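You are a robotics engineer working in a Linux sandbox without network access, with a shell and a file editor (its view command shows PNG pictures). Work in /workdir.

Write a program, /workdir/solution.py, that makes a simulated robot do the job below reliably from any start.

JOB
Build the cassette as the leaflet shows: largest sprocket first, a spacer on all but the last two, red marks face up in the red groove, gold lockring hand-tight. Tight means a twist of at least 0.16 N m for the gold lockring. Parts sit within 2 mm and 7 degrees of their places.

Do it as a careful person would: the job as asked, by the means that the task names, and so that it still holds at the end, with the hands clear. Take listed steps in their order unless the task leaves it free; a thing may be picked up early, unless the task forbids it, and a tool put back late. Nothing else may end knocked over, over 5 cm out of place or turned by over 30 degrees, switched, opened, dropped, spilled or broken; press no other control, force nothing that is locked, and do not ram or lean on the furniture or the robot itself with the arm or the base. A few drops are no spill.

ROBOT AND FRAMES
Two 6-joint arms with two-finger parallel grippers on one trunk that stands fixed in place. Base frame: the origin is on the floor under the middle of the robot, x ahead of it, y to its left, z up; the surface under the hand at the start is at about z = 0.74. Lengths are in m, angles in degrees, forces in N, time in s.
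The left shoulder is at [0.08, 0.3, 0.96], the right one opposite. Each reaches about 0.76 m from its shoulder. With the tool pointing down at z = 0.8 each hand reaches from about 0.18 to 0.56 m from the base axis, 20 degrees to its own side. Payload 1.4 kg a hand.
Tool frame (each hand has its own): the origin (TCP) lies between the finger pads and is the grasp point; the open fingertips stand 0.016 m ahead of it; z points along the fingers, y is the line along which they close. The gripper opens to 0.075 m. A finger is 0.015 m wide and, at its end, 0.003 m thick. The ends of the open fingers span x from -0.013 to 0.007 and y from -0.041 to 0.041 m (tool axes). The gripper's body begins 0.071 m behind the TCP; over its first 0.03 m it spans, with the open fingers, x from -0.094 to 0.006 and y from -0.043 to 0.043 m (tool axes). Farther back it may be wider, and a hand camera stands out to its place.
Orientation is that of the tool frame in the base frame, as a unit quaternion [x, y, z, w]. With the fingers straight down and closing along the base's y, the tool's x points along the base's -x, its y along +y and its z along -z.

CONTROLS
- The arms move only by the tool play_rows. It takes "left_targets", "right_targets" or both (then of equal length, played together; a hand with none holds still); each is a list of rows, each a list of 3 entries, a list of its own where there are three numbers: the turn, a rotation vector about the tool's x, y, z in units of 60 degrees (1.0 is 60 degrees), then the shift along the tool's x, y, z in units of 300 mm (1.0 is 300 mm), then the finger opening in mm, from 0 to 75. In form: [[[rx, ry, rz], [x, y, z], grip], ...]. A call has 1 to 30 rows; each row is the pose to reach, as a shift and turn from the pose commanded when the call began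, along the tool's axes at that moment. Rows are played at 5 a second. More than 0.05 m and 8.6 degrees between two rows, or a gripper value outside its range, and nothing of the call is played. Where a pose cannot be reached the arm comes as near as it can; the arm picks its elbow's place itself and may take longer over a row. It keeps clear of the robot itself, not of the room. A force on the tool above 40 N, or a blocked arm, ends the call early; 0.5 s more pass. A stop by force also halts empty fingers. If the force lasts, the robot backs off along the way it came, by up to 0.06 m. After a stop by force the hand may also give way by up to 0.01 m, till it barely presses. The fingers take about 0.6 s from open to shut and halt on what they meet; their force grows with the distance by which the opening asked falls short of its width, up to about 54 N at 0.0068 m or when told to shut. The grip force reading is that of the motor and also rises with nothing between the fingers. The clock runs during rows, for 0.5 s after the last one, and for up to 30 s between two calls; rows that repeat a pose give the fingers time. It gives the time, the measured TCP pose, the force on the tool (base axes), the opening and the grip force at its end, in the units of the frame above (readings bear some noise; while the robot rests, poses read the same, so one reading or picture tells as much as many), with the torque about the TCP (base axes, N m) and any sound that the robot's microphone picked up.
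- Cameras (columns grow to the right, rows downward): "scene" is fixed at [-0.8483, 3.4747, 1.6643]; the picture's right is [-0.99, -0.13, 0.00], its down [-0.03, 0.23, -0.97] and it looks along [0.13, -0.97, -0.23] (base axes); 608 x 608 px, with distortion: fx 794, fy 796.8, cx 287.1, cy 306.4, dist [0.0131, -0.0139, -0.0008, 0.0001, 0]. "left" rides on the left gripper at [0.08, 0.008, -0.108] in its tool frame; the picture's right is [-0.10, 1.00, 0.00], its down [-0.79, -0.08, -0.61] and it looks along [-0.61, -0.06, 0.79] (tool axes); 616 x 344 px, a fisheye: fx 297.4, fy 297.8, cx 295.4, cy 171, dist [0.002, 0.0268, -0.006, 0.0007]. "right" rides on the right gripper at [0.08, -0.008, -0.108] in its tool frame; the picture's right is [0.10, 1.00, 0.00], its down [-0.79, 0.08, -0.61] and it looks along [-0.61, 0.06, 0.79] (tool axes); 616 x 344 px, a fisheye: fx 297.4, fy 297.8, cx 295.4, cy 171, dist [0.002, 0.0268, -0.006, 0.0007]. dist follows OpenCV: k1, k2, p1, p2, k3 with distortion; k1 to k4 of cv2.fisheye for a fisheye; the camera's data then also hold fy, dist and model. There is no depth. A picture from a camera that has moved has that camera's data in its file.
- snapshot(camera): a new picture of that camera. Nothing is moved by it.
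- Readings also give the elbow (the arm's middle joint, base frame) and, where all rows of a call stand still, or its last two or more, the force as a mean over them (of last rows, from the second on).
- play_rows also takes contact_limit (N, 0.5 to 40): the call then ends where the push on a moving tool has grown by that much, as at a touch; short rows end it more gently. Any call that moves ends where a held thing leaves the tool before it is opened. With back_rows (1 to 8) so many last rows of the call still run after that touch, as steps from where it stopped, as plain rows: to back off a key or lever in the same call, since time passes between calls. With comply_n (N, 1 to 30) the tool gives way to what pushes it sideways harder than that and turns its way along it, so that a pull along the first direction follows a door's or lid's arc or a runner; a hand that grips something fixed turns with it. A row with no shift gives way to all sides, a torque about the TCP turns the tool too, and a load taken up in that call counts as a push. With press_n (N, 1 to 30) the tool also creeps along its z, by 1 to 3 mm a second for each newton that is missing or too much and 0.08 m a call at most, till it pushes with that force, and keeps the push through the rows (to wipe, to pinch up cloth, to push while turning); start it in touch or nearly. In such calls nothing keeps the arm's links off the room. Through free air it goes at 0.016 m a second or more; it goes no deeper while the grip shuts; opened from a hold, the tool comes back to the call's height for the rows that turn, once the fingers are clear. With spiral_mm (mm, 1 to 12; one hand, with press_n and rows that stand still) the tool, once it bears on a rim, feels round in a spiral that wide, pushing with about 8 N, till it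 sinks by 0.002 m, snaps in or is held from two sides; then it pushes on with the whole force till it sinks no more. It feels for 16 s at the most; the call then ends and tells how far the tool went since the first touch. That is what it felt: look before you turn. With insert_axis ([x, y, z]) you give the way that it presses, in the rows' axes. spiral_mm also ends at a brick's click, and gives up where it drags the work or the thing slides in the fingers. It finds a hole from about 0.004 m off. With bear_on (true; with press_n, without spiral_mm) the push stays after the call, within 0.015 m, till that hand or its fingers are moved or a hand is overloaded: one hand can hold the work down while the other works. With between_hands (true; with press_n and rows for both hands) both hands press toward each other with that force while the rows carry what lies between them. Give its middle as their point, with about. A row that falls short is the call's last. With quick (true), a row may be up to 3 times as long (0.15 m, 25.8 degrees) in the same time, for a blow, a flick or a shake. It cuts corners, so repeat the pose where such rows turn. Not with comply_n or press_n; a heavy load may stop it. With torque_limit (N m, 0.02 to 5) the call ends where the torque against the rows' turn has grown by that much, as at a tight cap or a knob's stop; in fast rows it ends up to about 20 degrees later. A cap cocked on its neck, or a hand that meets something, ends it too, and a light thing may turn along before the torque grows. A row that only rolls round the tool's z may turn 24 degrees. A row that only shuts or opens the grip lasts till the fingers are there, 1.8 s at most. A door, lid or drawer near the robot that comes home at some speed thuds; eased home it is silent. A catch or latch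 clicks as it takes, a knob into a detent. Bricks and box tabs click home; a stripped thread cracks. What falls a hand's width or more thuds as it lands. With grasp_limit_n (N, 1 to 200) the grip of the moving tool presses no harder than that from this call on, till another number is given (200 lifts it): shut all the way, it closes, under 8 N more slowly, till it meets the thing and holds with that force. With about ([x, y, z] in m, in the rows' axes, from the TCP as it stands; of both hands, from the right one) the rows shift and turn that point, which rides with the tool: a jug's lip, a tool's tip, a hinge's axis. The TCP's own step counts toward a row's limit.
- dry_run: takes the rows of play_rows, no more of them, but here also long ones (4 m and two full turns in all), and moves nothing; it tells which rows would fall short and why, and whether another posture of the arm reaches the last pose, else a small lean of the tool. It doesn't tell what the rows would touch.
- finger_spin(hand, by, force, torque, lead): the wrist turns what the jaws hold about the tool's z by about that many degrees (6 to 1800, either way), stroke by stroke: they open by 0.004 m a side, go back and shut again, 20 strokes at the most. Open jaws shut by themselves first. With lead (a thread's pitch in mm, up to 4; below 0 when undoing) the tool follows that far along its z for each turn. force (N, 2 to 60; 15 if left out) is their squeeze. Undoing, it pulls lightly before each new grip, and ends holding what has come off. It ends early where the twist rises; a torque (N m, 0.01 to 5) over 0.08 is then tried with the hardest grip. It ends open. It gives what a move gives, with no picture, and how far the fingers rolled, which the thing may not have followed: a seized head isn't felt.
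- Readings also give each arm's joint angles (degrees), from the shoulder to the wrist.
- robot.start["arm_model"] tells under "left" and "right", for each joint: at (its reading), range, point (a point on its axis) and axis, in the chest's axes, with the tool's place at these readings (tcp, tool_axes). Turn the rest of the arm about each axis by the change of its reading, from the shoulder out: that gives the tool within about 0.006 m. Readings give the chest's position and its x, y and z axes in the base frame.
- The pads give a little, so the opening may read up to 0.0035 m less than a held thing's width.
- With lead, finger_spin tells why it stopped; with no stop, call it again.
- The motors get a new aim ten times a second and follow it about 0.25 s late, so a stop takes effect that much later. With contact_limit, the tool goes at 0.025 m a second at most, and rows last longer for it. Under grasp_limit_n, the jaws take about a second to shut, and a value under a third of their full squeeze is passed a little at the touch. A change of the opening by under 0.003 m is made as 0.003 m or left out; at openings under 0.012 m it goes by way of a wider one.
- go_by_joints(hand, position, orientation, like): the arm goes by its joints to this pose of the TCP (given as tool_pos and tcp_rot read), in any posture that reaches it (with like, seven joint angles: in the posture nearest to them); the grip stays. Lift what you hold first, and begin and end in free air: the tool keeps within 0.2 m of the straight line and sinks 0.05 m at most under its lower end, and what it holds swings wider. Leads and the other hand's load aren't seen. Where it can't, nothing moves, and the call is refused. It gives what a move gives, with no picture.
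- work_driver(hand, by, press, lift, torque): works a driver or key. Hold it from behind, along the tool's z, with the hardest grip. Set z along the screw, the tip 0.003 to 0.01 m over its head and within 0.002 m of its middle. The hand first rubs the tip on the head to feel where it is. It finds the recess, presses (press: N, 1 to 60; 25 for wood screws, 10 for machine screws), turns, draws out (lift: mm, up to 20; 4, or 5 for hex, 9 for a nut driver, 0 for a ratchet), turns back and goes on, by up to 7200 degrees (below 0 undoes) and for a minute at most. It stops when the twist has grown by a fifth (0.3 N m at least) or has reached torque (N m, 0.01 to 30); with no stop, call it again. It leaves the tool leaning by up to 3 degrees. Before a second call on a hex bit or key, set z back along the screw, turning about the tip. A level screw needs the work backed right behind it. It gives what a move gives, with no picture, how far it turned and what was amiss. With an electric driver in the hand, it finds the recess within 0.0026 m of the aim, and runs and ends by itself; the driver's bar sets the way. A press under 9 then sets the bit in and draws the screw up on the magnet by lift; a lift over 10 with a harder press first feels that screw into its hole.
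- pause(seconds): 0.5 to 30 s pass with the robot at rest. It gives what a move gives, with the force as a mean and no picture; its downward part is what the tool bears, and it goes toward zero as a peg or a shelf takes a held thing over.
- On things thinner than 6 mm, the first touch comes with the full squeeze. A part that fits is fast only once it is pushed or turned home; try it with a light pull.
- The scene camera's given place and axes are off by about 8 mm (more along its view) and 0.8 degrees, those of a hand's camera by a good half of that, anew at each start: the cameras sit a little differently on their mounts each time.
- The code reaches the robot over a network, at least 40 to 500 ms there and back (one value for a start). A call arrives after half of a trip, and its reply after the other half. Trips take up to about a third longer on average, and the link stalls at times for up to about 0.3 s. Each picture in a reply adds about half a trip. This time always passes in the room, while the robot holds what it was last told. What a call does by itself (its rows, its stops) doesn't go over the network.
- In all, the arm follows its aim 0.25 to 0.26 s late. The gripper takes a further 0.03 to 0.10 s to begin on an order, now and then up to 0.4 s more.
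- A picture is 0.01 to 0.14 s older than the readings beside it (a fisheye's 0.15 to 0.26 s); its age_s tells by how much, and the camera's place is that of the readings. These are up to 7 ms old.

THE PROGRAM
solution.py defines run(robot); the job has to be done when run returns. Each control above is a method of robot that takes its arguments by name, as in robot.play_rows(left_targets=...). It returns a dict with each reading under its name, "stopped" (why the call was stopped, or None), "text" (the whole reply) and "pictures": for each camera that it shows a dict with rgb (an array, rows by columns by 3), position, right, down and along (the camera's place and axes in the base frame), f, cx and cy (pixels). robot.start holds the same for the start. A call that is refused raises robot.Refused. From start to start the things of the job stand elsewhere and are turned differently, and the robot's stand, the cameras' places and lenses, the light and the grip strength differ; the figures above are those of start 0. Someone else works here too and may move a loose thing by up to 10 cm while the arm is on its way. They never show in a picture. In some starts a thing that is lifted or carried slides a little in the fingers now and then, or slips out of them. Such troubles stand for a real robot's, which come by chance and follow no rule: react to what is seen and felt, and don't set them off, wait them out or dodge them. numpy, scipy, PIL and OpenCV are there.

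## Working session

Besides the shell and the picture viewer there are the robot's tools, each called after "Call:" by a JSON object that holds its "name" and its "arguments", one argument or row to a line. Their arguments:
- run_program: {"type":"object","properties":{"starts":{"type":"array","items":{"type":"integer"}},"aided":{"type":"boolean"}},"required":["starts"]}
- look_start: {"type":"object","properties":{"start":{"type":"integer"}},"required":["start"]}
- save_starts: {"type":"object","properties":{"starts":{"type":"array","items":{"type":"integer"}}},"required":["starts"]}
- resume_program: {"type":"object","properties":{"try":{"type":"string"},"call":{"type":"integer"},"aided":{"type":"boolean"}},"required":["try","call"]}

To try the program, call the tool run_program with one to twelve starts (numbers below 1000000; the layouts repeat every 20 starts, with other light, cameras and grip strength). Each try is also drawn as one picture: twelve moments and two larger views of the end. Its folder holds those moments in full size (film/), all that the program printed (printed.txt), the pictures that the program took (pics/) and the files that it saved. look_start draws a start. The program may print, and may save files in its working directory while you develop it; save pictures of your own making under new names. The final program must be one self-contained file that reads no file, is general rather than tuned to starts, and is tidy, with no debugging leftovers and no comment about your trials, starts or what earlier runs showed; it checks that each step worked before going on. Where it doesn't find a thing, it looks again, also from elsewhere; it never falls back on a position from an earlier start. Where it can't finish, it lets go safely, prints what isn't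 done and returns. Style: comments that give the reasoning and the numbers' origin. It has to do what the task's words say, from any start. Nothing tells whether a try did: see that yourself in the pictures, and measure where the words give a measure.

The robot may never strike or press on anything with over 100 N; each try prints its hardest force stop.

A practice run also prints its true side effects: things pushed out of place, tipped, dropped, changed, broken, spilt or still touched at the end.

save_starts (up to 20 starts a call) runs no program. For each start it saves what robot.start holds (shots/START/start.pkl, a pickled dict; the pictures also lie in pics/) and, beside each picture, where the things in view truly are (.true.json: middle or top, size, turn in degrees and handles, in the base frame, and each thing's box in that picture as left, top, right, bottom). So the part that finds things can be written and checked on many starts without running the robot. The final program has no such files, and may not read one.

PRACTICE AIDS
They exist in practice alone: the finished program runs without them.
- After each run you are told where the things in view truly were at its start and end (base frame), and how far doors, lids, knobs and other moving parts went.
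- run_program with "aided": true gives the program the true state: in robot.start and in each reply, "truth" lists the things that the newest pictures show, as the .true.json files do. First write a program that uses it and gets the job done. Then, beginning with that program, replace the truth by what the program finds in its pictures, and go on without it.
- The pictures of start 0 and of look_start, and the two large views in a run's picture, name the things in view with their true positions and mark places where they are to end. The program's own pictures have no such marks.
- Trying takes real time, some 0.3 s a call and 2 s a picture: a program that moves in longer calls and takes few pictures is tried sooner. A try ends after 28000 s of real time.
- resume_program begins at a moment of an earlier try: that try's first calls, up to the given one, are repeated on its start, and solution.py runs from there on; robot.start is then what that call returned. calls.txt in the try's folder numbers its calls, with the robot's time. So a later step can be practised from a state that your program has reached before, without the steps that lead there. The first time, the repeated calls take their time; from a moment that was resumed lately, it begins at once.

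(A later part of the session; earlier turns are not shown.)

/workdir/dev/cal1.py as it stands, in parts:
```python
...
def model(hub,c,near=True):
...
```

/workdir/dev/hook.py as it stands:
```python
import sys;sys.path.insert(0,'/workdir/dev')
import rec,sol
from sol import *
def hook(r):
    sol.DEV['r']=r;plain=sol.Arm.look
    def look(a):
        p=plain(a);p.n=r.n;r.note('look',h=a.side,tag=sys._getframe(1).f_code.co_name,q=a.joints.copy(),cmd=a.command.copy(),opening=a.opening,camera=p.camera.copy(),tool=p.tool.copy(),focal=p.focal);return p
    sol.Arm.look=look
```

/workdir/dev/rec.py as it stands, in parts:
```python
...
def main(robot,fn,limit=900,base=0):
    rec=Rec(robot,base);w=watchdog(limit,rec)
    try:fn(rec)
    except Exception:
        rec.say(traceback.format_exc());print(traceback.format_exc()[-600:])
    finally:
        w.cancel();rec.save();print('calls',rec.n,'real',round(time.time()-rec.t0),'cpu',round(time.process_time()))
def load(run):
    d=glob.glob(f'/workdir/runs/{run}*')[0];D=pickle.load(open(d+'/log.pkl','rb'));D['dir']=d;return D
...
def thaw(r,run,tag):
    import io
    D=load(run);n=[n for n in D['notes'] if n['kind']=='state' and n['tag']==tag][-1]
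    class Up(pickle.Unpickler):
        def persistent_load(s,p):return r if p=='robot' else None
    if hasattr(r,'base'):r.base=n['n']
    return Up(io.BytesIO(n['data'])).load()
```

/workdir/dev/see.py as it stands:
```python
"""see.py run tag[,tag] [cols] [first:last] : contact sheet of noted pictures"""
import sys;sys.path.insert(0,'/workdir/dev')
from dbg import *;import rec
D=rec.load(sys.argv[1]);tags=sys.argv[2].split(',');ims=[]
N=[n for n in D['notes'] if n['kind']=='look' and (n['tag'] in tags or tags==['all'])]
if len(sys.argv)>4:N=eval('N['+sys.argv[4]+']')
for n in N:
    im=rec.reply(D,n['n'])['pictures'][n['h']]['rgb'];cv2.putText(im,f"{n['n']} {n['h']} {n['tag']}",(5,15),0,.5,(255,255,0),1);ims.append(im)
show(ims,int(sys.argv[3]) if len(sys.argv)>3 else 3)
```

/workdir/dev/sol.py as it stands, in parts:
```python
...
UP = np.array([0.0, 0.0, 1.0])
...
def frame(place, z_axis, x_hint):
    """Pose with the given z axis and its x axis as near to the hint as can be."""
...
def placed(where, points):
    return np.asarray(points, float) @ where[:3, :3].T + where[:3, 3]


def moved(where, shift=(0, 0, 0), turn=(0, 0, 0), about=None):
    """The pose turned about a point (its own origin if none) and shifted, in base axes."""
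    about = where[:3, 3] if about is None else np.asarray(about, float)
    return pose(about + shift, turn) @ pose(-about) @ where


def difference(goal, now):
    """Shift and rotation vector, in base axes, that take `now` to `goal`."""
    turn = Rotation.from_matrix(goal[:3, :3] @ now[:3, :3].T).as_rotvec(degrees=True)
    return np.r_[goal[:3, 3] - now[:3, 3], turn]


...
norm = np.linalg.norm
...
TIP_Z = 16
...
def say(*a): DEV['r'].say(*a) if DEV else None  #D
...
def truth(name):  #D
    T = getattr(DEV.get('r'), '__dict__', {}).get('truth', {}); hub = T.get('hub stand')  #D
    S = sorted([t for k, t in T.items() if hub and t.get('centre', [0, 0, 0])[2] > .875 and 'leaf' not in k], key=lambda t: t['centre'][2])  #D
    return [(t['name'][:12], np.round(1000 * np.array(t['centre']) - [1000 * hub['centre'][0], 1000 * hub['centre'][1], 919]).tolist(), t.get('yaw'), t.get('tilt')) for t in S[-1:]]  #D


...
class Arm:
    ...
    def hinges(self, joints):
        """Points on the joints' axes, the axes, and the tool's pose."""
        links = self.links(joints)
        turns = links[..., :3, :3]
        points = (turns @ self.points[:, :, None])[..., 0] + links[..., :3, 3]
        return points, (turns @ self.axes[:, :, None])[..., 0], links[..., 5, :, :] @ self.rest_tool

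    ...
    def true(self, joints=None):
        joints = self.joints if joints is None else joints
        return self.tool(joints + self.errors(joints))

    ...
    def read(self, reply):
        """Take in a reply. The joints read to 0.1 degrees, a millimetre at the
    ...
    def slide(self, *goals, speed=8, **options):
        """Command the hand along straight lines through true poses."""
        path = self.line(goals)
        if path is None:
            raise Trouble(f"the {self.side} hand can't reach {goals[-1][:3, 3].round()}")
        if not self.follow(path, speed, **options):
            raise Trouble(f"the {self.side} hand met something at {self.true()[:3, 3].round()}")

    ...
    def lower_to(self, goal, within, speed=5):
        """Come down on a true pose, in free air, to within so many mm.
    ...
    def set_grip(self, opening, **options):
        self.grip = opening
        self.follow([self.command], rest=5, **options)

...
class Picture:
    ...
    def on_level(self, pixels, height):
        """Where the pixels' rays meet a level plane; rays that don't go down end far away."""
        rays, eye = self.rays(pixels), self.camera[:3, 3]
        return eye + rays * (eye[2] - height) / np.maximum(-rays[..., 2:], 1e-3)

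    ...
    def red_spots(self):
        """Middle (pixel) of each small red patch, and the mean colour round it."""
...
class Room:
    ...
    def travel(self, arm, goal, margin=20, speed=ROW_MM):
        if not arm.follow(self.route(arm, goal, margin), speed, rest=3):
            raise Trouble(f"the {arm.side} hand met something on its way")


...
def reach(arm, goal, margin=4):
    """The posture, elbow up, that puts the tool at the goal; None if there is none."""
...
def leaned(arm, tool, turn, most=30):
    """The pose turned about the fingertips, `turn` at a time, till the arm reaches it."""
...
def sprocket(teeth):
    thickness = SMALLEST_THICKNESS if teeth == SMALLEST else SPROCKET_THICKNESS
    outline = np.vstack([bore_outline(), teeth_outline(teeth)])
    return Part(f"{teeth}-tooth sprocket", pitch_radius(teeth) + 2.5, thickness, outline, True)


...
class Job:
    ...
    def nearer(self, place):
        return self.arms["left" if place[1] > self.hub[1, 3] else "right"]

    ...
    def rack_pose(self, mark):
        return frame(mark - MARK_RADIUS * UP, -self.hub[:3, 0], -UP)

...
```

View /workdir/view/a.png

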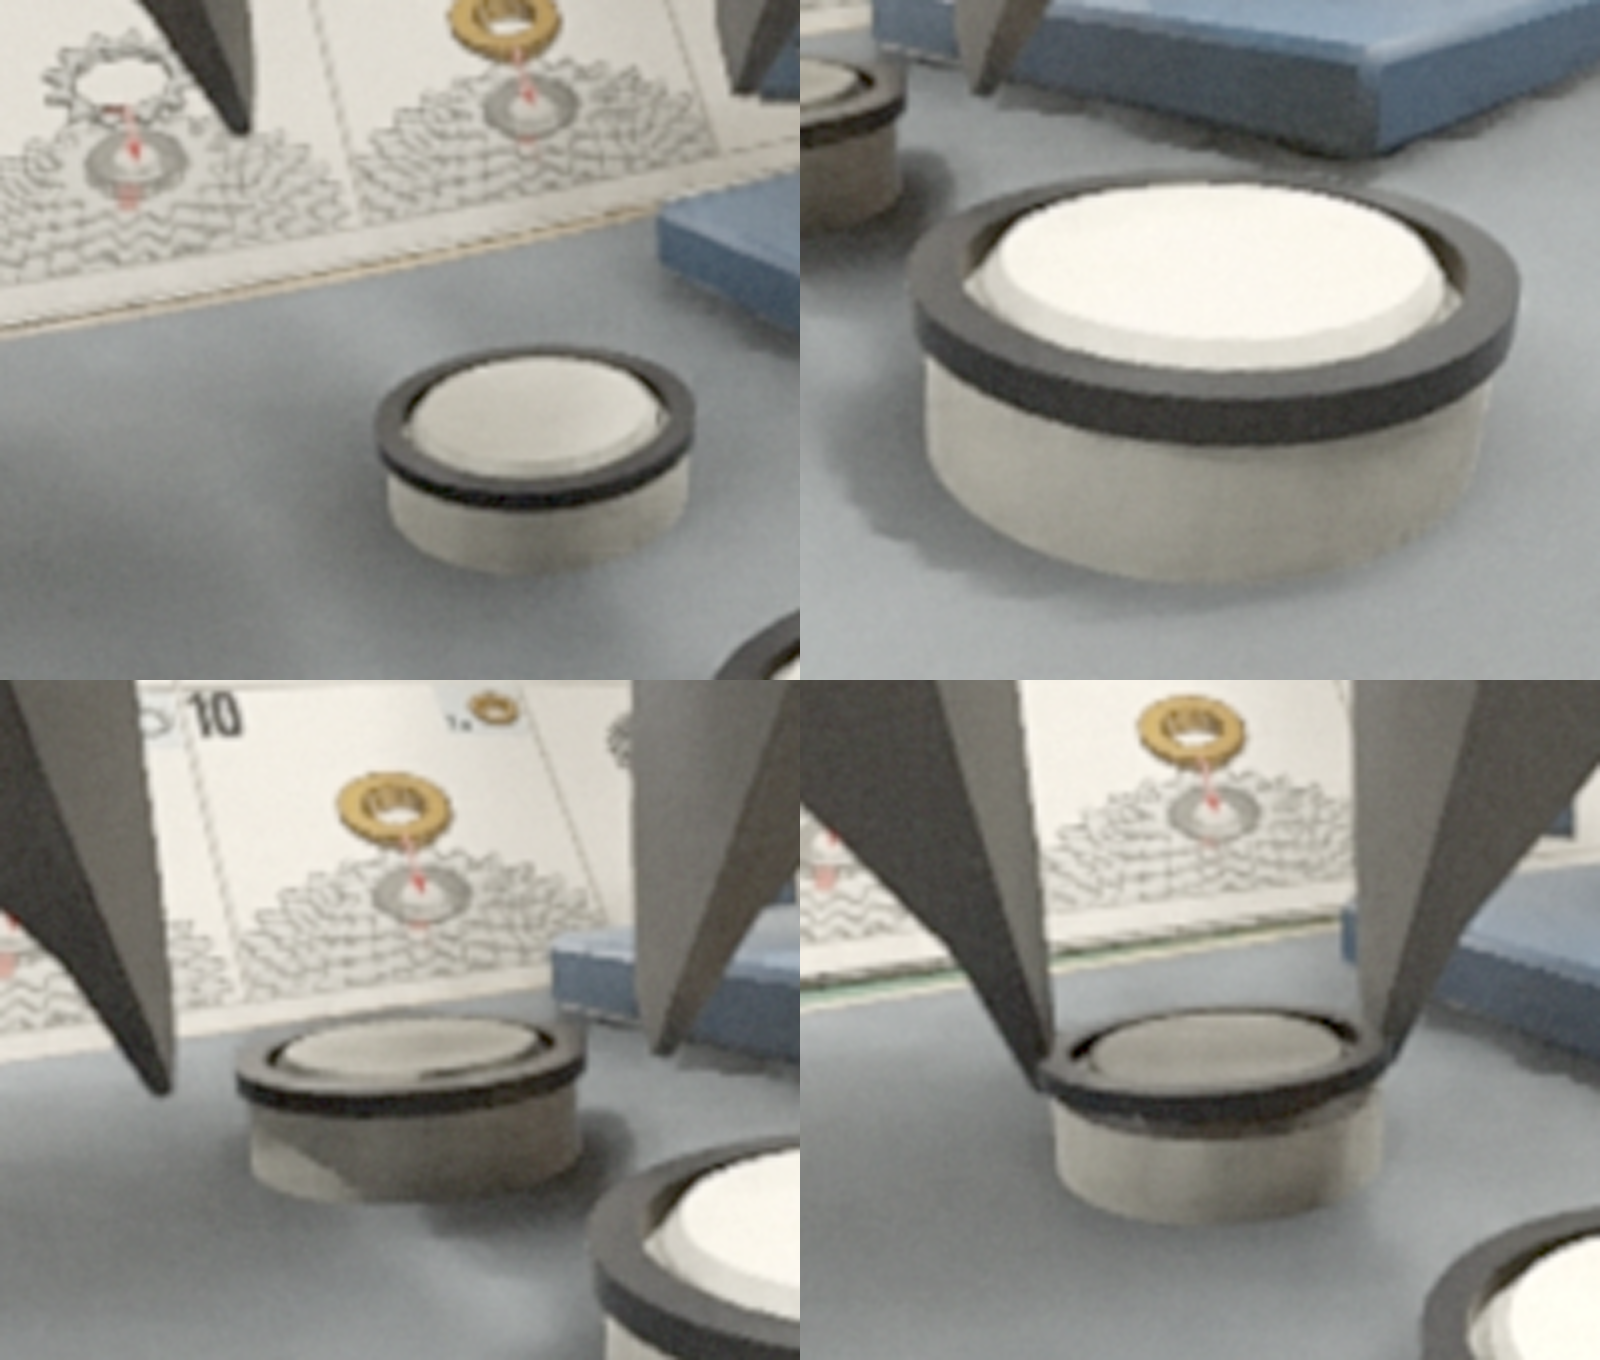

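```bash
cd /workdir; for s in 20 22; do grep -v '^ ' runs/015_start$s/log.txt | cut -c1-420 | sed -n 4,12p; done; python - <<'E'
import sys;sys.path.insert(0,'/workdir/dev')
import rec,numpy as np
for s in (20,22,21):
    D=rec.load(f'015_start{s}')
    for i,(n,k,r) in enumerate(D['log']):
        if 56<i<66 and n!='snapshot':print(s,i,n,len(k.get('left_targets',[])),{a:b for a,b in k.items() if 'targets' not in a and n=='play_rows'},r['time'],r['left_tool_pos'],r['left_opening'],r['left_finger_force'],r['left_contact_force'],r['stopped'])
D=rec.load('015_start20')
for t in D['log'][0][2]['truth']:print(t)
E
```

```text
[54] STATE survey
[56] mark [-1.12  1.64  0.  ]
[56] tilt 15.0
[59] at pick [-0.62  0.23 -0.55 -0.18  0.1   0.06]
[60] gripped 4.0 [-1.   1.3  0.5] [ 0.01  0.1  -0.01] [ 0.82  0.47 -6.94 -0.15  0.31  0.26]
[61] STOPPED stopped in row 14 (left hand): the held thing left the tool; the commanded pose is now the measured one time: 142.0
left_tool_pos: [0.6323, 0.2635, 0.9339]
left_tcp_rot: [-0.696, 0.698, -0.115, 0.122]
left_contact_force: [0.2, -1.0, -0.5]
[54] STATE survey
[56] mark [-1.45  1.04  0.  ]
[56] tilt 9.0
[62] at pick [ 0.79 -0.06  2.76 -0.07 -0.21  0.17]
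[63] gripped 3.3 [0.1 0.5 1.7] [0.02 0.12 0.  ] [ 2.24  0.13 -0.32 -0.12 -0.31  0.3 ]
[64] STOPPED stopped in row 13 (left hand): the held thing left the tool; the commanded pose is now the measured one time: 152.4
left_tool_pos: [0.5835, 0.2141, 0.9259]
left_tcp_rot: [-0.697, 0.713, -0.054, 0.054]
left_contact_force: [-0.6, 0.1, -0.6]
20 57 play_rows 17 {} 130.9 [0.6323, 0.2641, 0.9039] 0.0239 0.0 [0.6, 0.6, -0.1] None
20 58 play_rows 6 {} 132.9 [0.6316, 0.2631, 0.8888] 0.0239 0.1 [3.0, 0.3, 0.5] None
20 59 play_rows 10 {} 135.6 [0.6337, 0.2632, 0.8907] 0.0239 0.1 [1.6, -0.2, 0.3] None
20 60 play_rows 6 {'grasp_limit_n': 5} 138.7 [0.6322, 0.263, 0.8971] 0.004 8.2 [-1.0, 1.3, 0.5] None
20 61 play_rows 14 {} 142.0 [0.6323, 0.2635, 0.9339] 0.0 42.2 [0.2, -1.0, -0.5] stopped in row 14 (left hand): the held thing left the tool; the commanded pose is now the measured one
22 57 play_rows 17 {} 132.3 [0.5833, 0.2146, 0.9006] 0.024 0.1 [-0.5, 0.1, 0.5] None
22 58 play_rows 8 {} 134.6 [0.5838, 0.2127, 0.8845] 0.024 0.1 [0.4, -0.2, 0.3] None
22 59 play_rows 10 {} 137.4 [0.5842, 0.2141, 0.8815] 0.024 0.0 [0.9, 0.0, 0.2] None
22 60 play_rows 10 {} 140.1 [0.583, 0.2137, 0.8815] 0.024 0.0 [1.3, 0.2, -0.5] None
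22 61 play_rows 10 {} 142.9 [0.5845, 0.2131, 0.8846] 0.024 0.1 [1.2, -0.7, -0.1] None
22 62 play_rows 10 {} 145.6 [0.5829, 0.2138, 0.8803] 0.024 0.0 [-0.3, 0.3, 0.1] None
22 63 play_rows 6 {'grasp_limit_n': 5} 148.8 [0.5815, 0.2136, 0.8834] 0.0033 7.3 [0.1, 0.5, 1.7] None
22 64 play_rows 14 {} 152.4 [0.5835, 0.2141, 0.9259] 0.0 39.6 [-0.6, 0.1, -0.6] stopped in row 13 (left hand): the held thing left the tool; the commanded pose is now the measured one
21 57 play_rows 17 {} 145.8 [0.5352, 0.2646, 0.9034] 0.024 0.0 [2.1, 0.3, 0.1] None
21 58 play_rows 6 {} 147.9 [0.5356, 0.2646, 0.8953] 0.024 0.0 [0.8, -0.5, -0.6] None
21 59 play_rows 8 {} 150.5 [0.5369, 0.2645, 0.8929] 0.024 0.1 [-0.1, 1.1, 0.6] None
21 60 play_rows 10 {} 153.4 [0.5357, 0.2651, 0.8905] 0.024 0.0 [0.9, 0.9, 0.3] None
21 61 play_rows 6 {'grasp_limit_n': 5} 156.8 [0.5358, 0.2653, 0.889] 0.0016 27.9 [-1.3, 0.1, 1.1] None
21 62 play_rows 14 {} 160.6 [0.5362, 0.2648, 0.9327] 0.0016 28.3 [-0.3, 0.1, -1.5] None
21 63 play_rows 6 {'grasp_limit_n': 200} 162.7 [0.5362, 0.2648, 0.9327] 0.0016 28.4 [-1.6, 0.3, -1.1] None
21 65 play_rows 0 {} 168.7 [0.5363, 0.2648, 0.9327] 0.0016 28.7 [-0.4, -0.4, -1.2] None
{'name': 'thirty-two-tooth sprocket', 'centre': [0.636, 0.265, 0.822], 'size': [0.135, 0.131, 0.002], 'yaw': -90.0, 'tilt': 90, 'foot_top_z': [0.756, 0.887]}
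{'name': 'cassette spacer', 'centre': [0.446, 0.142, 0.763], 'size': [0.043, 0.043, 0.003], 'yaw': -90.0, 'tilt': 0, 'foot_top_z': [0.762, 0.765]}
{'name': 'twenty-eight-tooth sprocket', 'centre': [0.616, -0.225, 0.814], 'size': [0.118, 0.115, 0.002], 'yaw': -90.0, 'tilt': 90, 'foot_top_z': [0.756, 0.871]}
{'name': 'cassette spacer', 'centre': [0.521, 0.142, 0.763], 'size': [0.043, 0.043, 0.003], 'yaw': -90.0, 'tilt': 0, 'foot_top_z': [0.762, 0.765]}
{'name': 'twenty-four-tooth sprocket', 'centre': [0.566, 0.265, 0.806], 'size': [0.102, 0.1, 0.002], 'yaw': -90.0, 'tilt': 90, 'foot_top_z': [0.756, 0.856]}
{'name': 'cassette spacer', 'centre': [0.596, 0.142, 0.763], 'size': [0.043, 0.043, 0.003], 'yaw': -90.0, 'tilt': 0, 'foot_top_z': [0.762, 0.765]}
{'name': 'twenty-one-tooth sprocket', 'centre': [0.536, -0.225, 0.8], 'size': [0.09, 0.088, 0.002], 'yaw': -90.0, 'tilt': 90, 'foot_top_z': [0.756, 0.844]}
{'name': 'cassette spacer', 'centre': [0.446, -0.102, 0.763], 'size': [0.043, 0.043, 0.003], 'yaw': -90.0, 'tilt': 0, 'foot_top_z': [0.762, 0.765]}
{'name': 'eighteen-tooth sprocket', 'centre': [0.501, 0.264, 0.795], 'size': [0.076, 0.078, 0.002], 'yaw': -90.0, 'tilt': 90, 'foot_top_z': [0.755, 0.835]}
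{'name': 'cassette spacer', 'centre': [0.521, -0.102, 0.763], 'size': [0.043, 0.043, 0.003], 'yaw': -90.0, 'tilt': 0, 'foot_top_z': [0.762, 0.765]}
{'name': 'sixteen-tooth sprocket', 'centre': [0.461, -0.227, 0.791], 'size': [0.068, 0.07, 0.002], 'yaw': -90.0, 'tilt': 90, 'foot_top_z': [0.754, 0.827]}
{'name': 'cassette spacer', 'centre': [0.596, -0.102, 0.763], 'size': [0.043, 0.043, 0.003], 'yaw': -90.0, 'tilt': 0, 'foot_top_z': [0.762, 0.765]}
{'name': 'fourteen-tooth sprocket', 'centre': [0.441, 0.263, 0.787], 'size': [0.061, 0.061, 0.002], 'yaw': -90.0, 'tilt': 90, 'foot_top_z': [0.754, 0.819]}
{'name': 'twelve-tooth sprocket', 'centre': [0.456, 0.062, 0.764], 'size': [0.053, 0.053, 0.005], 'yaw': -90.0, 'tilt': 0, 'foot_top_z': [0.762, 0.767]}
{'name': 'gold lockring', 'centre': [0.456, -0.022, 0.764], 'size': [0.039, 0.039, 0.012], 'yaw': -90.0, 'tilt': 0, 'foot_top_z': [0.758, 0.769]}
{'name': 'red t-shirt', 'centre': [0.558, -0.526, 0.77], 'corners': [[0.658, -0.455, 0.75], [0.452, -0.466, 0.761], [0.521, -0.615, 0.742], [0.671, -0.549, 0.747]], 'top_z': 0.838, 'own_corners': [[0.651, -0.453, 0.743], [0.514, -0.489, 0.742], [0.518, -0.509, 0.754], [0.641, -0.537, 0.741]], 'lies_open': 0.19, 'neck': [0.498, -0.561, 0.745]}
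```

```bash
cd /workdir
cat > solution.py <<'E'
import sys;sys.path.insert(0,'/workdir/dev')
from hook import *
RUN,DEPTH,FEED='015_start20',10,2.0
def job(r):
    hook(r);J=rec.thaw(r,RUN,'survey');self=J;teeth=32
    part, mark = sprocket(teeth), placed(self.hub, self.marks[teeth]);arm = self.nearer(mark)
    part.grip = frame((-part.radius+DEPTH - TIP_Z, 0, -part.thickness / 2), (1, 0, 0), np.array([0, arm.outward, 0.0]))
    forward = -self.hub[:3, 1]
    def grip_pose(mark):
        t=moved(leaned(arm, moved(self.rack_pose(mark) @ part.grip, 22 * UP), forward), -22 * UP)
        return moved(t,self.hub[:3,0]*(t[:3,2]@self.hub[:3,0])*DEPTH/2)
    def above(tool, rise, back):return leaned(arm, moved(tool, rise * UP - back * self.hub[:3, 0]), forward)
    arm.grip = 24
    self.room.travel(arm, reach(arm, above(grip_pose(mark), 45, 85), 2), 18)
    picture = arm.look()
    found = min([picture.on_level(pixel, mark[2]) for pixel, _ in picture.red_spots()], key=lambda place: norm(place - mark))
    tool = grip_pose(found);say('tilt', np.degrees(np.arccos(-tool[2, 2])).round())
    def st(tag,look=True):
        if look:arm.look()
        T=r.truth.get('thirty-two-tooth sprocket',{});H=r.truth.get('hub stand',{})
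        say(tag,'op',arm.opening,r.log[-2][2].get('left_finger_force'),'F',arm.force,'pos',difference(arm.true(),tool),'cmd',difference(arm.true(arm.command),tool)[[0,2,4]],T.get('centre'),T.get('tilt'),H.get('centre'))
    arm.slide(above(tool, 35, 0), moved(tool, 18 * UP), speed=15)
    arm.lower_to(tool, 1.5);st('at')
    arm.set_grip(0);st('shut')
    wrist=arm.hinges(arm.joints)[0][3]
    base=moved(tool,turn=FEED*forward,about=wrist);base[2,3]=tool[2,3]
    for z in (0,4,8,12,16,20,25,35):
        arm.slide(leaned(arm,moved(base,z*UP),forward) if z>20 else moved(base,z*UP),speed=3);st(z)
def run(robot):rec.main(robot,job,600)
E
timeout 20 python -c "import ast;ast.parse(open('solution.py').read())"; tail -3 runs/015_start20/calls.txt | cut -c1-150; sed -n 54,56p runs/015_start20/calls.txt | cut -c1-150
```

```text
59 135.6 s play_rows
60 138.7 s play_rows
61 142.0 s play_rows
54 116.0 s play_rows
55 126.2 s play_rows
56 126.4 s snapshot
```

Call:
{"name": "resume_program", "arguments": {
  "try": "015_start20",
  "call": 54,
  "aided": true
}}

```text
start 20: the program ran to its end; ended at 146 s after 23 calls; force stops 0; side effects: cs sprocket is still touched; picture: runs/016_start20/film.png
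truly, at the start (base frame, m): thirty-two-tooth sprocket middle [0.636, 0.265, 0.822], turned -90.0 degrees; cassette spacer middle [0.446, 0.142, 0.763], turned -90.0 degrees; twenty-eight-tooth sprocket middle [0.616, -0.225, 0.814], turned -90.0 degrees; cassette spacer middle [0.521, 0.142, 0.763], turned -90.0 degrees; twenty-four-tooth sprocket middle [0.566, 0.265, 0.806], turned -90.0 degrees; cassette spacer middle [0.596, 0.142, 0.763], turned -90.0 degrees; twenty-one-tooth sprocket middle [0.536, -0.225, 0.8], turned -90.0 degrees; cassette spacer middle [0.446, -0.102, 0.763], turned -90.0 degrees; eighteen-tooth sprocket middle [0.501, 0.264, 0.795], turned -90.0 degrees; cassette spacer middle [0.521, -0.102, 0.763], turned -90.0 degrees; sixteen-tooth sprocket middle [0.461, -0.227, 0.791], turned -90.0 degrees; cassette spacer middle [0.596, -0.102, 0.763], turned -90.0 degrees; fourteen-tooth sprocket middle [0.441, 0.263, 0.787], turned -90.0 degrees; twelve-tooth sprocket middle [0.456, 0.062, 0.764], turned -90.0 degrees; gold lockring middle [0.456, -0.022, 0.764], turned -90.0 degrees; red t-shirt middle [0.558, -0.526, 0.77], its own corners (two of the hem, then the upper outer ends) [[0.651, -0.453, 0.743], [0.514, -0.489, 0.742], [0.518, -0.509, 0.754], [0.641, -0.537, 0.741]], the middle of its top edge [0.498, -0.561, 0.745], 19% lying open
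truly, at the end (base frame, m): thirty-two-tooth sprocket middle [0.634, 0.265, 0.822], turned -90.0 degrees; cassette spacer middle [0.446, 0.142, 0.763], turned -90.0 degrees; twenty-eight-tooth sprocket middle [0.616, -0.225, 0.815], turned -90.0 degrees; cassette spacer middle [0.521, 0.142, 0.763], turned -90.0 degrees; twenty-four-tooth sprocket middle [0.566, 0.265, 0.806], turned -90.0 degrees; cassette spacer middle [0.596, 0.142, 0.763], turned -90.0 degrees; twenty-one-tooth sprocket middle [0.536, -0.225, 0.801], turned -90.0 degrees; cassette spacer middle [0.446, -0.102, 0.763], turned -90.0 degrees; eighteen-tooth sprocket middle [0.501, 0.264, 0.795], turned -90.0 degrees; cassette spacer middle [0.521, -0.102, 0.763], turned -90.0 degrees; sixteen-tooth sprocket middle [0.461, -0.227, 0.791], turned -90.0 degrees; cassette spacer middle [0.596, -0.102, 0.763], turned -90.0 degrees; fourteen-tooth sprocket middle [0.441, 0.263, 0.787], turned -90.0 degrees; twelve-tooth sprocket middle [0.456, 0.062, 0.764], turned -90.0 degrees; gold lockring middle [0.456, -0.022, 0.764], turned -90.0 degrees; hub stand middle [0.601, 0.02, 0.835], turned -90.0 degrees
calls 77 real 60 cpu 2
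```

```bash
cd /workdir; cat runs/016_start20/log.txt | cut -c1-250; python dev/see.py 016_start20 st 3 0:9
```

```text
[56] tilt 16.0
[59] at op 23.900000000000002 0.1 F [-0.7  0.8 -0.5] pos [-0.07 -0.23 -1.26 -0.13  0.31  0.06] cmd [ 0.27 -0.9   0.28] [0.636, 0.265, 0.822] 90 [0.601, 0.02, 0.835]
[61] shut op 3.2 53.9 F [0.7 0.9 1.1] pos [-2.18 -0.11 -1.16 -0.14  0.73 -0.21] cmd [ 0.27 -0.9   0.28] [0.635, 0.265, 0.822] 91 [0.601, 0.02, 0.835]
[63] 0 op 3.2 54.1 F [1.1 1.3 2.8] pos [-2.2  -0.21 -1.32 -0.13  0.31 -0.5 ] cmd [ 8.16 -0.   -2.  ] [0.635, 0.265, 0.822] 91 [0.601, 0.02, 0.835]
[65] 4 op 3.2 53.9 F [-2.4 -0.2 -2. ] pos [-2.51 -0.32 -1.2  -0.14  0.46 -0.51] cmd [ 8.16  4.   -2.  ] [0.634, 0.265, 0.822] 91 [0.601, 0.02, 0.835]
[67] 8 op 3.2 54.0 F [-0.8 -0.4 -1.1] pos [-2.21 -0.11 -0.85 -0.06  0.69 -0.49] cmd [ 8.16  8.   -2.  ] [0.634, 0.265, 0.822] 91 [0.601, 0.02, 0.835]
[69] 12 op 3.2 53.8 F [-0.5 -0.5 -2.8] pos [-1.87  0.31 -0.13 -0.09  0.9  -0.45] cmd [ 8.16 12.   -2.  ] [0.634, 0.265, 0.822] 91 [0.601, 0.02, 0.835]
[71] 16 op 3.2 54.1 F [-0.4  0.1 -3.3] pos [-1.33  0.32  0.29 -0.1   1.04 -0.45] cmd [ 8.16 16.   -2.  ] [0.634, 0.265, 0.822] 91 [0.601, 0.02, 0.835]
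[73] 20 op 3.2 54.3 F [ 3.1  0.4 -2.4] pos [-0.34 -0.05  1.11 -0.09  1.15 -0.5 ] cmd [ 8.15 20.   -2.  ] [0.634, 0.265, 0.822] 91 [0.601, 0.02, 0.835]
[75] 25 op 3.2 54.0 F [-1.6  0.4 -6.2] pos [ 2.45  0.04  2.18 -0.1   0.93 -0.41] cmd [ 8.16 25.   -2.  ] [0.634, 0.265, 0.822] 91 [0.601, 0.02, 0.835]
[77] 35 op 3.2 54.5 F [ 7.9  0.2 -3.9] pos [ 2.25 -0.46  3.28 -0.    0.89 -0.45] cmd [ 7.89 34.91 -3.  ] [0.634, 0.265, 0.822] 91 [0.601, 0.02, 0.835]
```

View /workdir/view/a.png

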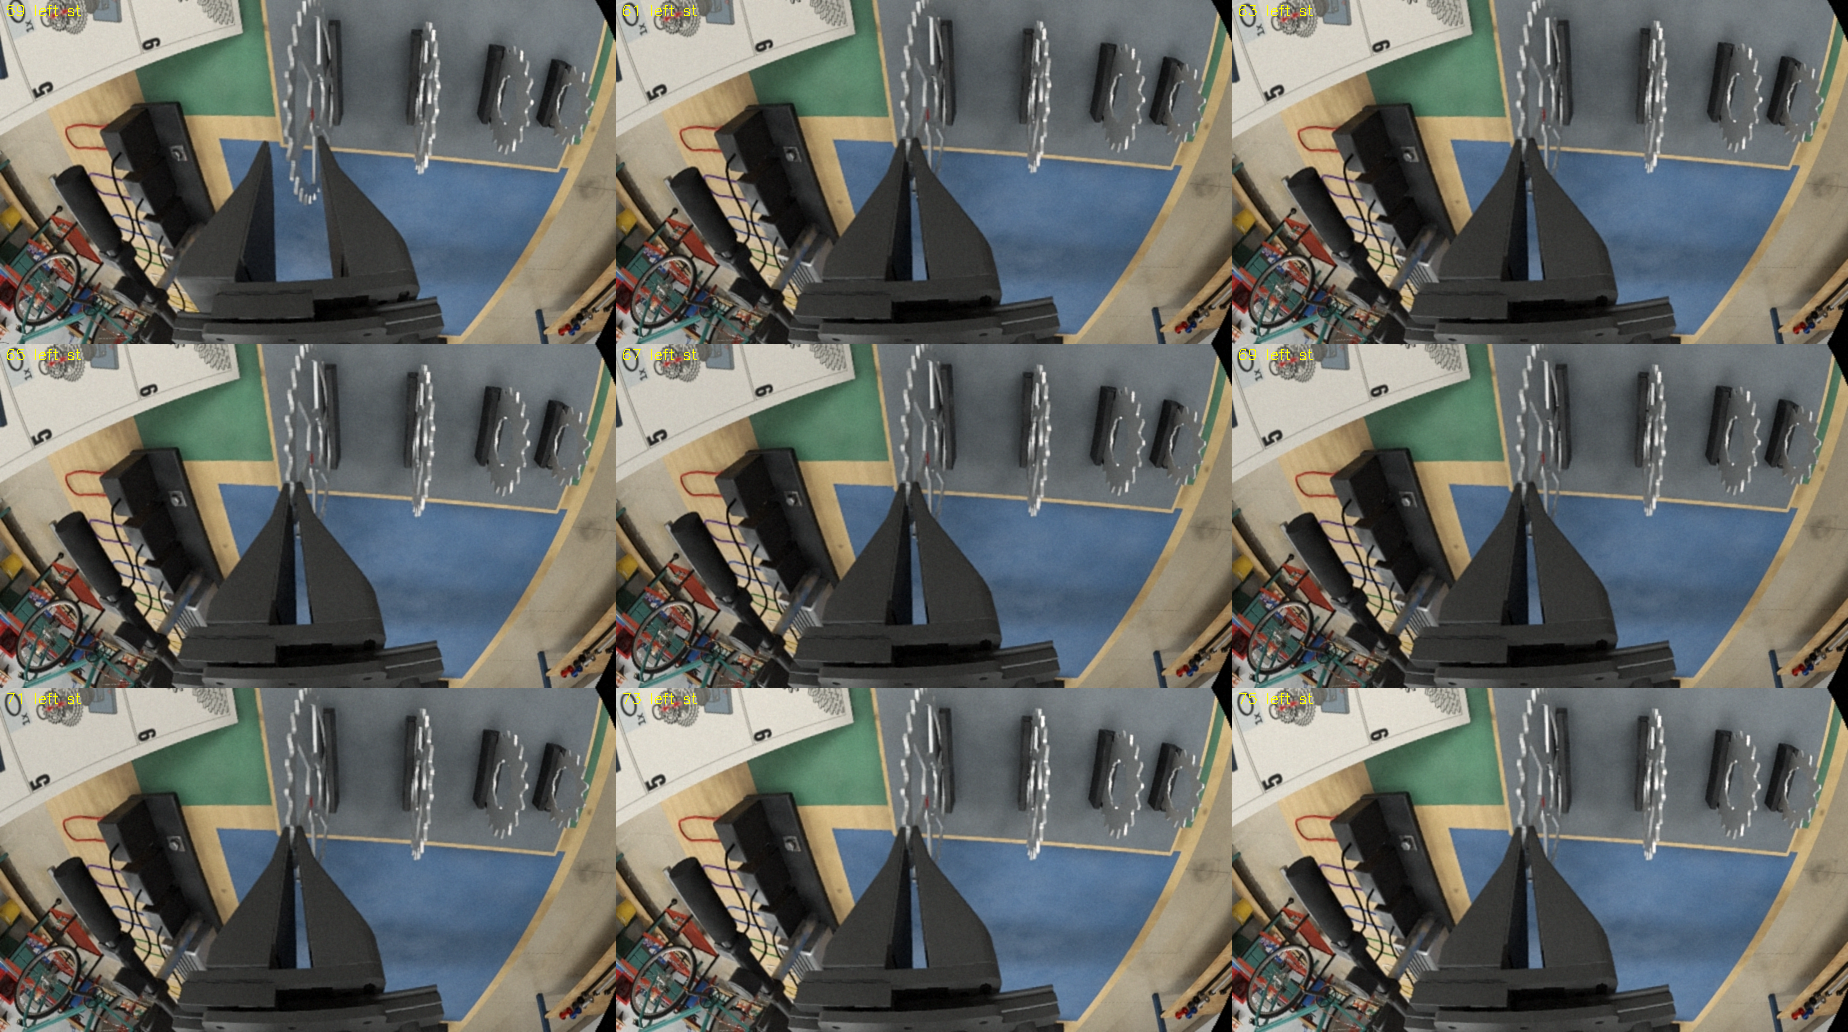

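```bash
cd /workdir; python - <<'E'
s=open('solution.py').read()
a=s.index("    base=moved(tool,turn=FEED");b=s.index("def run")
s=s[:a]+'''    for feed in np.arange(1,10.1,1):
        base=moved(tool,turn=feed*forward,about=wrist);base[2,3]=tool[2,3]
        arm.slide(moved(base,15*UP),speed=3);st(feed)
        if difference(arm.true(),tool)[2]>7:break
    arm.slide(moved(base,28*UP),speed=3);st('up')
    arm.slide(above(tool,45,0),speed=5);st('out')
    arm.slide(above(tool,70,40),speed=5);st('out')
'''+s[b:]
s=s.replace("'015_start20',10","'015_start20',8.5")
open('solution.py','w').write(s)
E
```

```text
(no output)
```

Call:
{"name": "resume_program", "arguments": {
  "try": "015_start20",
  "call": 54,
  "aided": true
}}

```text
start 20: the program ran to its end; ended at 171 s after 37 calls; force stops 0; side effects: cs sprocket is still touched; picture: runs/017_start20/film.png
truly, at the start (base frame, m): thirty-two-tooth sprocket middle [0.636, 0.265, 0.822], turned -90.0 degrees; cassette spacer middle [0.446, 0.142, 0.763], turned -90.0 degrees; twenty-eight-tooth sprocket middle [0.616, -0.225, 0.814], turned -90.0 degrees; cassette spacer middle [0.521, 0.142, 0.763], turned -90.0 degrees; twenty-four-tooth sprocket middle [0.566, 0.265, 0.806], turned -90.0 degrees; cassette spacer middle [0.596, 0.142, 0.763], turned -90.0 degrees; twenty-one-tooth sprocket middle [0.536, -0.225, 0.8], turned -90.0 degrees; cassette spacer middle [0.446, -0.102, 0.763], turned -90.0 degrees; eighteen-tooth sprocket middle [0.501, 0.264, 0.795], turned -90.0 degrees; cassette spacer middle [0.521, -0.102, 0.763], turned -90.0 degrees; sixteen-tooth sprocket middle [0.461, -0.227, 0.791], turned -90.0 degrees; cassette spacer middle [0.596, -0.102, 0.763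], turned -90.0 degrees; fourteen-tooth sprocket middle [0.441, 0.263, 0.787], turned -90.0 degrees; twelve-tooth sprocket middle [0.456, 0.062, 0.764], turned -90.0 degrees; gold lockring middle [0.456, -0.022, 0.764], turned -90.0 degrees; red t-shirt middle [0.558, -0.526, 0.77], its own corners (two of the hem, then the upper outer ends) [[0.651, -0.453, 0.743], [0.514, -0.489, 0.742], [0.518, -0.509, 0.754], [0.641, -0.537, 0.741]], the middle of its top edge [0.498, -0.561, 0.745], 19% lying open
truly, at the end (base frame, m): thirty-two-tooth sprocket middle [0.6, 0.271, 0.823], turned -87.0 degrees; cassette spacer middle [0.419, 0.138, 0.763], turned -87.0 degrees; twenty-eight-tooth sprocket middle [0.609, -0.22, 0.815], turned -87.0 degrees; cassette spacer middle [0.494, 0.142, 0.763], turned -87.0 degrees; twenty-four-tooth sprocket middle [0.531, 0.268, 0.806], turned -87.0 degrees; cassette spacer middle [0.569, 0.146, 0.763], turned -87.0 degrees; twenty-one-tooth sprocket middle [0.529, -0.224, 0.801], turned -87.0 degrees; cassette spacer middle [0.432, -0.106, 0.763], turned -87.0 degrees; eighteen-tooth sprocket middle [0.466, 0.263, 0.795], turned -87.0 degrees; cassette spacer middle [0.507, -0.101, 0.763], turned -87.0 degrees; sixteen-tooth sprocket middle [0.454, -0.229, 0.791], turned -87.0 degrees; cassette spacer middle [0.582, -0.097, 0.763], turned -87.0 degrees; fourteen-tooth sprocket middle [0.406, 0.259, 0.787], turned -87.0 degrees; twelve-tooth sprocket middle [0.433, 0.059, 0.764], turned -87.0 degrees; gold lockring middle [0.438, -0.025, 0.764], turned -87.0 degrees; hub stand middle [0.58, 0.025, 0.835], turned -87.0 degrees
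calls 91 real 142 cpu 2
```

```bash
cd /workdir; cat runs/017_start20/log.txt | cut -c1-250
```

```text
[56] tilt 16.0
[63] at op 23.900000000000002 0.1 F [ 2.9  0.2 -0.1] pos [-0.75  0.53 -2.84 -0.05  0.37 -0.04] cmd [ 1.2   5.15 -1.  ] [0.636, 0.265, 0.822] 90 [0.601, 0.02, 0.835]
[65] shut op 2.7 53.7 F [2.5 0.5 0. ] pos [-2.67  0.28 -0.48  0.04  0.05 -0.35] cmd [ 1.2   5.15 -1.  ] [0.635, 0.265, 0.822] 91 [0.601, 0.02, 0.835]
[67] 1.0 op 2.5 53.7 F [ 8.4 -0.1  0.7] pos [-0.71  0.55  1.57 -0.02  0.89 -0.34] cmd [ 4.08 15.   -1.  ] [0.635, 0.265, 0.822] 91 [0.601, 0.02, 0.835]
[69] 2.0 op 2.5 54.2 F [3.4 1.5 0. ] pos [-0.09 -0.33  1.17  0.1   0.94 -0.42] cmd [ 8.16 15.   -2.  ] [0.635, 0.265, 0.822] 91 [0.601, 0.02, 0.835]
[71] 3.0 op 2.5 53.6 F [3.8 0.5 0.4] pos [-0.09 -0.62  0.76  0.12  0.89 -0.55] cmd [12.2 15.  -3. ] [0.635, 0.265, 0.822] 91 [0.601, 0.02, 0.835]
[73] 4.0 op 2.5 53.9 F [-3.5 -0.2 -1.9] pos [-0.56 -0.14  0.27  0.04  0.88 -0.58] cmd [16.22 15.   -4.  ] [0.635, 0.265, 0.822] 91 [0.601, 0.02, 0.835]
[75] 5.0 op 2.5 54.2 F [-2.6 -0.1  0.4] pos [-0.46 -0.33  0.16  0.04  0.8  -0.6 ] cmd [20.21 15.   -5.  ] [0.635, 0.265, 0.822] 91 [0.601, 0.02, 0.835]
[77] 6.0 op 2.5 54.0 F [-4.2  0.8 -0.8] pos [-0.34 -0.13  0.05  0.05  0.8  -0.59] cmd [24.18 15.   -6.  ] [0.635, 0.265, 0.822] 91 [0.601, 0.02, 0.835]
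[79] 7.0 op 2.5 54.0 F [0.5 0.  2. ] pos [-0.48  0.66 -0.09  0.08  0.55 -0.61] cmd [28.11 15.   -7.  ] [0.635, 0.265, 0.822] 91 [0.601, 0.02, 0.835]
[81] 8.0 op 2.7 53.9 F [-7.2 -0.5  0.9] pos [ 0.05  0.87 -0.76  0.1   0.11 -0.58] cmd [32.02 15.   -8.  ] [0.635, 0.265, 0.822] 91 [0.601, 0.02, 0.835]
[83] 9.0 op 2.9 53.8 F [-5.3  0.3  1.9] pos [ 2.42 -0.14 -0.67  0.14 -0.53 -0.7 ] cmd [35.9 15.  -9. ] [0.636, 0.265, 0.822] 90 [0.601, 0.02, 0.835]
[85] 10.0 op 3.2 54.4 F [-1.6  1.   3.6] pos [ 4.15 -0.09 -0.43  0.18 -0.83 -0.8 ] cmd [ 39.74  15.   -10.  ] [0.637, 0.265, 0.822] 89 [0.601, 0.02, 0.835]
[87] up op 2.9 54.5 F [1.9 0.6 0.3] pos [ 4.45 -0.48  2.79  0.16 -0.25 -0.83] cmd [ 39.74  28.   -10.  ] [0.636, 0.265, 0.823] 90 [0.601, 0.02, 0.835]
[89] out op 2.5 54.0 F [11.6  0.2 -8.3] pos [ 1.5  -0.46  5.46  0.19  0.76 -0.44] cmd [-0.54 44.84 -2.  ] [0.634, 0.265, 0.823] 92 [0.601, 0.02, 0.835]
[91] out op 1.9 54.4 F [  7.   -1.2 -13.1] pos [-38.52   5.05   5.97   1.06   5.37   1.75] cmd [-39.99  70.    -0.  ] [0.6, 0.271, 0.823] 92 [0.58, 0.025, 0.835]
```

```bash
cd /workdir; python - <<'E'
s=open('solution.py').read()
a=s.index("    arm.set_grip(0);st('shut')");b=s.index("def run")
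s=s[:a]+'''    def g(op,lim=None):
        arm.set_grip(op,**({} if lim is None else dict(grasp_limit_n=lim)));say('ask',op,lim,'op',round(arm.opening,1),r.last['left_finger_force'],r.last['time'],difference(arm.true(),tool)[[0,2]])
    for seq in ([(0,8),(0,None),(0,14),(0,200),(0,None),(.2,None),(0,None)],[(0,14),(0,None),(0,25),(0,60)],[(1.5,200),(1.5,None),(0,None)],[(1.0,200),(1.0,None),(0,None)],[(.5,200),(0,None)],[(2.2,200),(0,None)]):
        for op,lim in seq:g(op,lim)
        g(14,200)
    arm.slide(above(tool,45,0),speed=8)
    for seq in ([(0,8),(0,None),(0,200)],[(1.,200)],[(.5,200)],[(0,200)]):
        for op,lim in seq:g(op,lim)
        g(14,200)
'''+s[b:]
open('solution.py','w').write(s)
E
```

```text
(no output)
```

Call:
{"name": "resume_program", "arguments": {
  "try": "015_start20",
  "call": 54,
  "aided": true
}}

```text
start 20: the program ran to its end; ended at 210 s after 44 calls; force stops 0; side effects: none; picture: runs/018_start20/film.png
truly, at the start (base frame, m): thirty-two-tooth sprocket middle [0.636, 0.265, 0.822], turned -90.0 degrees; cassette spacer middle [0.446, 0.142, 0.763], turned -90.0 degrees; twenty-eight-tooth sprocket middle [0.616, -0.225, 0.814], turned -90.0 degrees; cassette spacer middle [0.521, 0.142, 0.763], turned -90.0 degrees; twenty-four-tooth sprocket middle [0.566, 0.265, 0.806], turned -90.0 degrees; cassette spacer middle [0.596, 0.142, 0.763], turned -90.0 degrees; twenty-one-tooth sprocket middle [0.536, -0.225, 0.8], turned -90.0 degrees; cassette spacer middle [0.446, -0.102, 0.763], turned -90.0 degrees; eighteen-tooth sprocket middle [0.501, 0.264, 0.795], turned -90.0 degrees; cassette spacer middle [0.521, -0.102, 0.763], turned -90.0 degrees; sixteen-tooth sprocket middle [0.461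, -0.227, 0.791], turned -90.0 degrees; cassette spacer middle [0.596, -0.102, 0.763], turned -90.0 degrees; fourteen-tooth sprocket middle [0.441, 0.263, 0.787], turned -90.0 degrees; twelve-tooth sprocket middle [0.456, 0.062, 0.764], turned -90.0 degrees; gold lockring middle [0.456, -0.022, 0.764], turned -90.0 degrees; red t-shirt middle [0.558, -0.526, 0.77], its own corners (two of the hem, then the upper outer ends) [[0.651, -0.453, 0.743], [0.514, -0.489, 0.742], [0.518, -0.509, 0.754], [0.641, -0.537, 0.741]], the middle of its top edge [0.498, -0.561, 0.745], 19% lying open
truly, at the end (base frame, m): thirty-two-tooth sprocket middle [0.635, 0.265, 0.822], turned -90.0 degrees; cassette spacer middle [0.446, 0.142, 0.763], turned -90.0 degrees; twenty-eight-tooth sprocket middle [0.616, -0.225, 0.815], turned -90.0 degrees; cassette spacer middle [0.521, 0.142, 0.763], turned -90.0 degrees; twenty-four-tooth sprocket middle [0.566, 0.265, 0.807], turned -90.0 degrees; cassette spacer middle [0.596, 0.142, 0.763], turned -90.0 degrees; twenty-one-tooth sprocket middle [0.536, -0.225, 0.801], turned -90.0 degrees; cassette spacer middle [0.446, -0.102, 0.763], turned -90.0 degrees; eighteen-tooth sprocket middle [0.501, 0.264, 0.795], turned -90.0 degrees; cassette spacer middle [0.521, -0.102, 0.763], turned -90.0 degrees; sixteen-tooth sprocket middle [0.461, -0.227, 0.791], turned -90.0 degrees; cassette spacer middle [0.596, -0.102, 0.763], turned -90.0 degrees; fourteen-tooth sprocket middle [0.441, 0.263, 0.787], turned -90.0 degrees; twelve-tooth sprocket middle [0.456, 0.062, 0.764], turned -90.0 degrees; gold lockring middle [0.456, -0.022, 0.764], turned -90.0 degrees; hub stand middle [0.601, 0.02, 0.835], turned -90.0 degrees
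calls 98 real 135 cpu 2
```

```bash
cd /workdir; cat runs/018_start20/log.txt | cut -c1-150
```

```text
[56] tilt 16.0
[60] at op 23.900000000000002 0.1 F [ 1.8 -0.2 -0.7] pos [ 0.12 -0.3  -1.19  0.05  0.09 -0.15] cmd [ 2.38  5.75 -1.15] [0.636, 0.265, 0.822] 90 [0.601
[61] ask 0 8 op 0.0 10.5 133.8 [3.2  7.77]
[62] ask 0 None op 0.0 10.2 135.7 [3.11 7.77]
[63] ask 0 14 op 0.0 10.6 137.6 [3.11 7.77]
[64] ask 0 200 op 0.0 10.6 139.6 [3.11 7.77]
[65] ask 0 None op 0.0 10.3 141.5 [3.11 7.77]
[66] ask 0.2 None op 0.0 10.9 143.4 [3.11 7.77]
[67] ask 0 None op 0.0 10.5 145.4 [3.11 7.77]
[68] ask 14 200 op 14.1 0.2 147.5 [ 5.01 11.18]
[69] ask 0 14 op 0.0 10.7 150.0 [2.81 7.85]
[70] ask 0 None op 0.0 10.4 152.0 [2.82 7.95]
[71] ask 0 25 op 0.0 10.1 153.9 [2.82 7.95]
[72] ask 0 60 op 0.0 10.5 155.9 [2.73 7.95]
[73] ask 14 200 op 14.1 0.1 158.0 [3.21 8.48]
[74] ask 1.5 200 op 0.8 0.7 160.3 [1.41 7.35]
[75] ask 1.5 None op 0.8 0.3 162.2 [1.41 7.35]
[76] ask 0 None op 0.8 0.3 164.2 [1.41 7.35]
[77] ask 14 200 op 13.9 0.0 166.3 [1.61 7.74]
[78] ask 1.0 200 op 0.0 41.7 168.4 [1.54 7.82]
[79] ask 1.0 None op 0.0 41.9 170.4 [1.63 7.82]
[80] ask 0 None op 0.0 41.1 172.3 [1.63 7.92]
[81] ask 14 200 op 14.1 0.1 174.4 [2.04 8.31]
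[82] ask 0.5 200 op 0.0 41.5 176.6 [3.17 8.47]
[83] ask 0 None op 0.0 41.5 178.5 [3.05 8.37]
[84] ask 14 200 op 14.1 0.1 180.7 [ 5.28 10.34]
[85] ask 2.2 200 op 1.9 0.1 182.8 [3.96 9.61]
[86] ask 0 None op 0.0 41.5 184.7 [3.22 7.37]
[87] ask 14 200 op 14.1 0.0 186.8 [ 6.29 10.64]
[89] ask 0 8 op 0.0 0.4 191.4 [-0.93 43.44]
[90] ask 0 None op 0.0 1.5 193.3 [-0.93 43.44]
[91] ask 0 200 op 0.0 0.7 195.2 [-1.03 43.43]
[92] ask 14 200 op 14.1 0.1 197.4 [-1.54 41.08]
[93] ask 1.0 200 op 0.0 41.5 199.5 [-2.49 40.3 ]
[94] ask 14 200 op 14.1 0.0 201.7 [-0.2  46.79]
[95] ask 0.5 200 op 0.0 41.5 203.8 [-5.08 31.2 ]
[96] ask 14 200 op 14.1 0.1 205.9 [-2.97 38.93]
[97] ask 0 200 op 0.0 41.8 208.0 [-1.88 40.06]
[98] ask 14 200 op 14.1 0.0 210.2 [-0.24 47.34]
```

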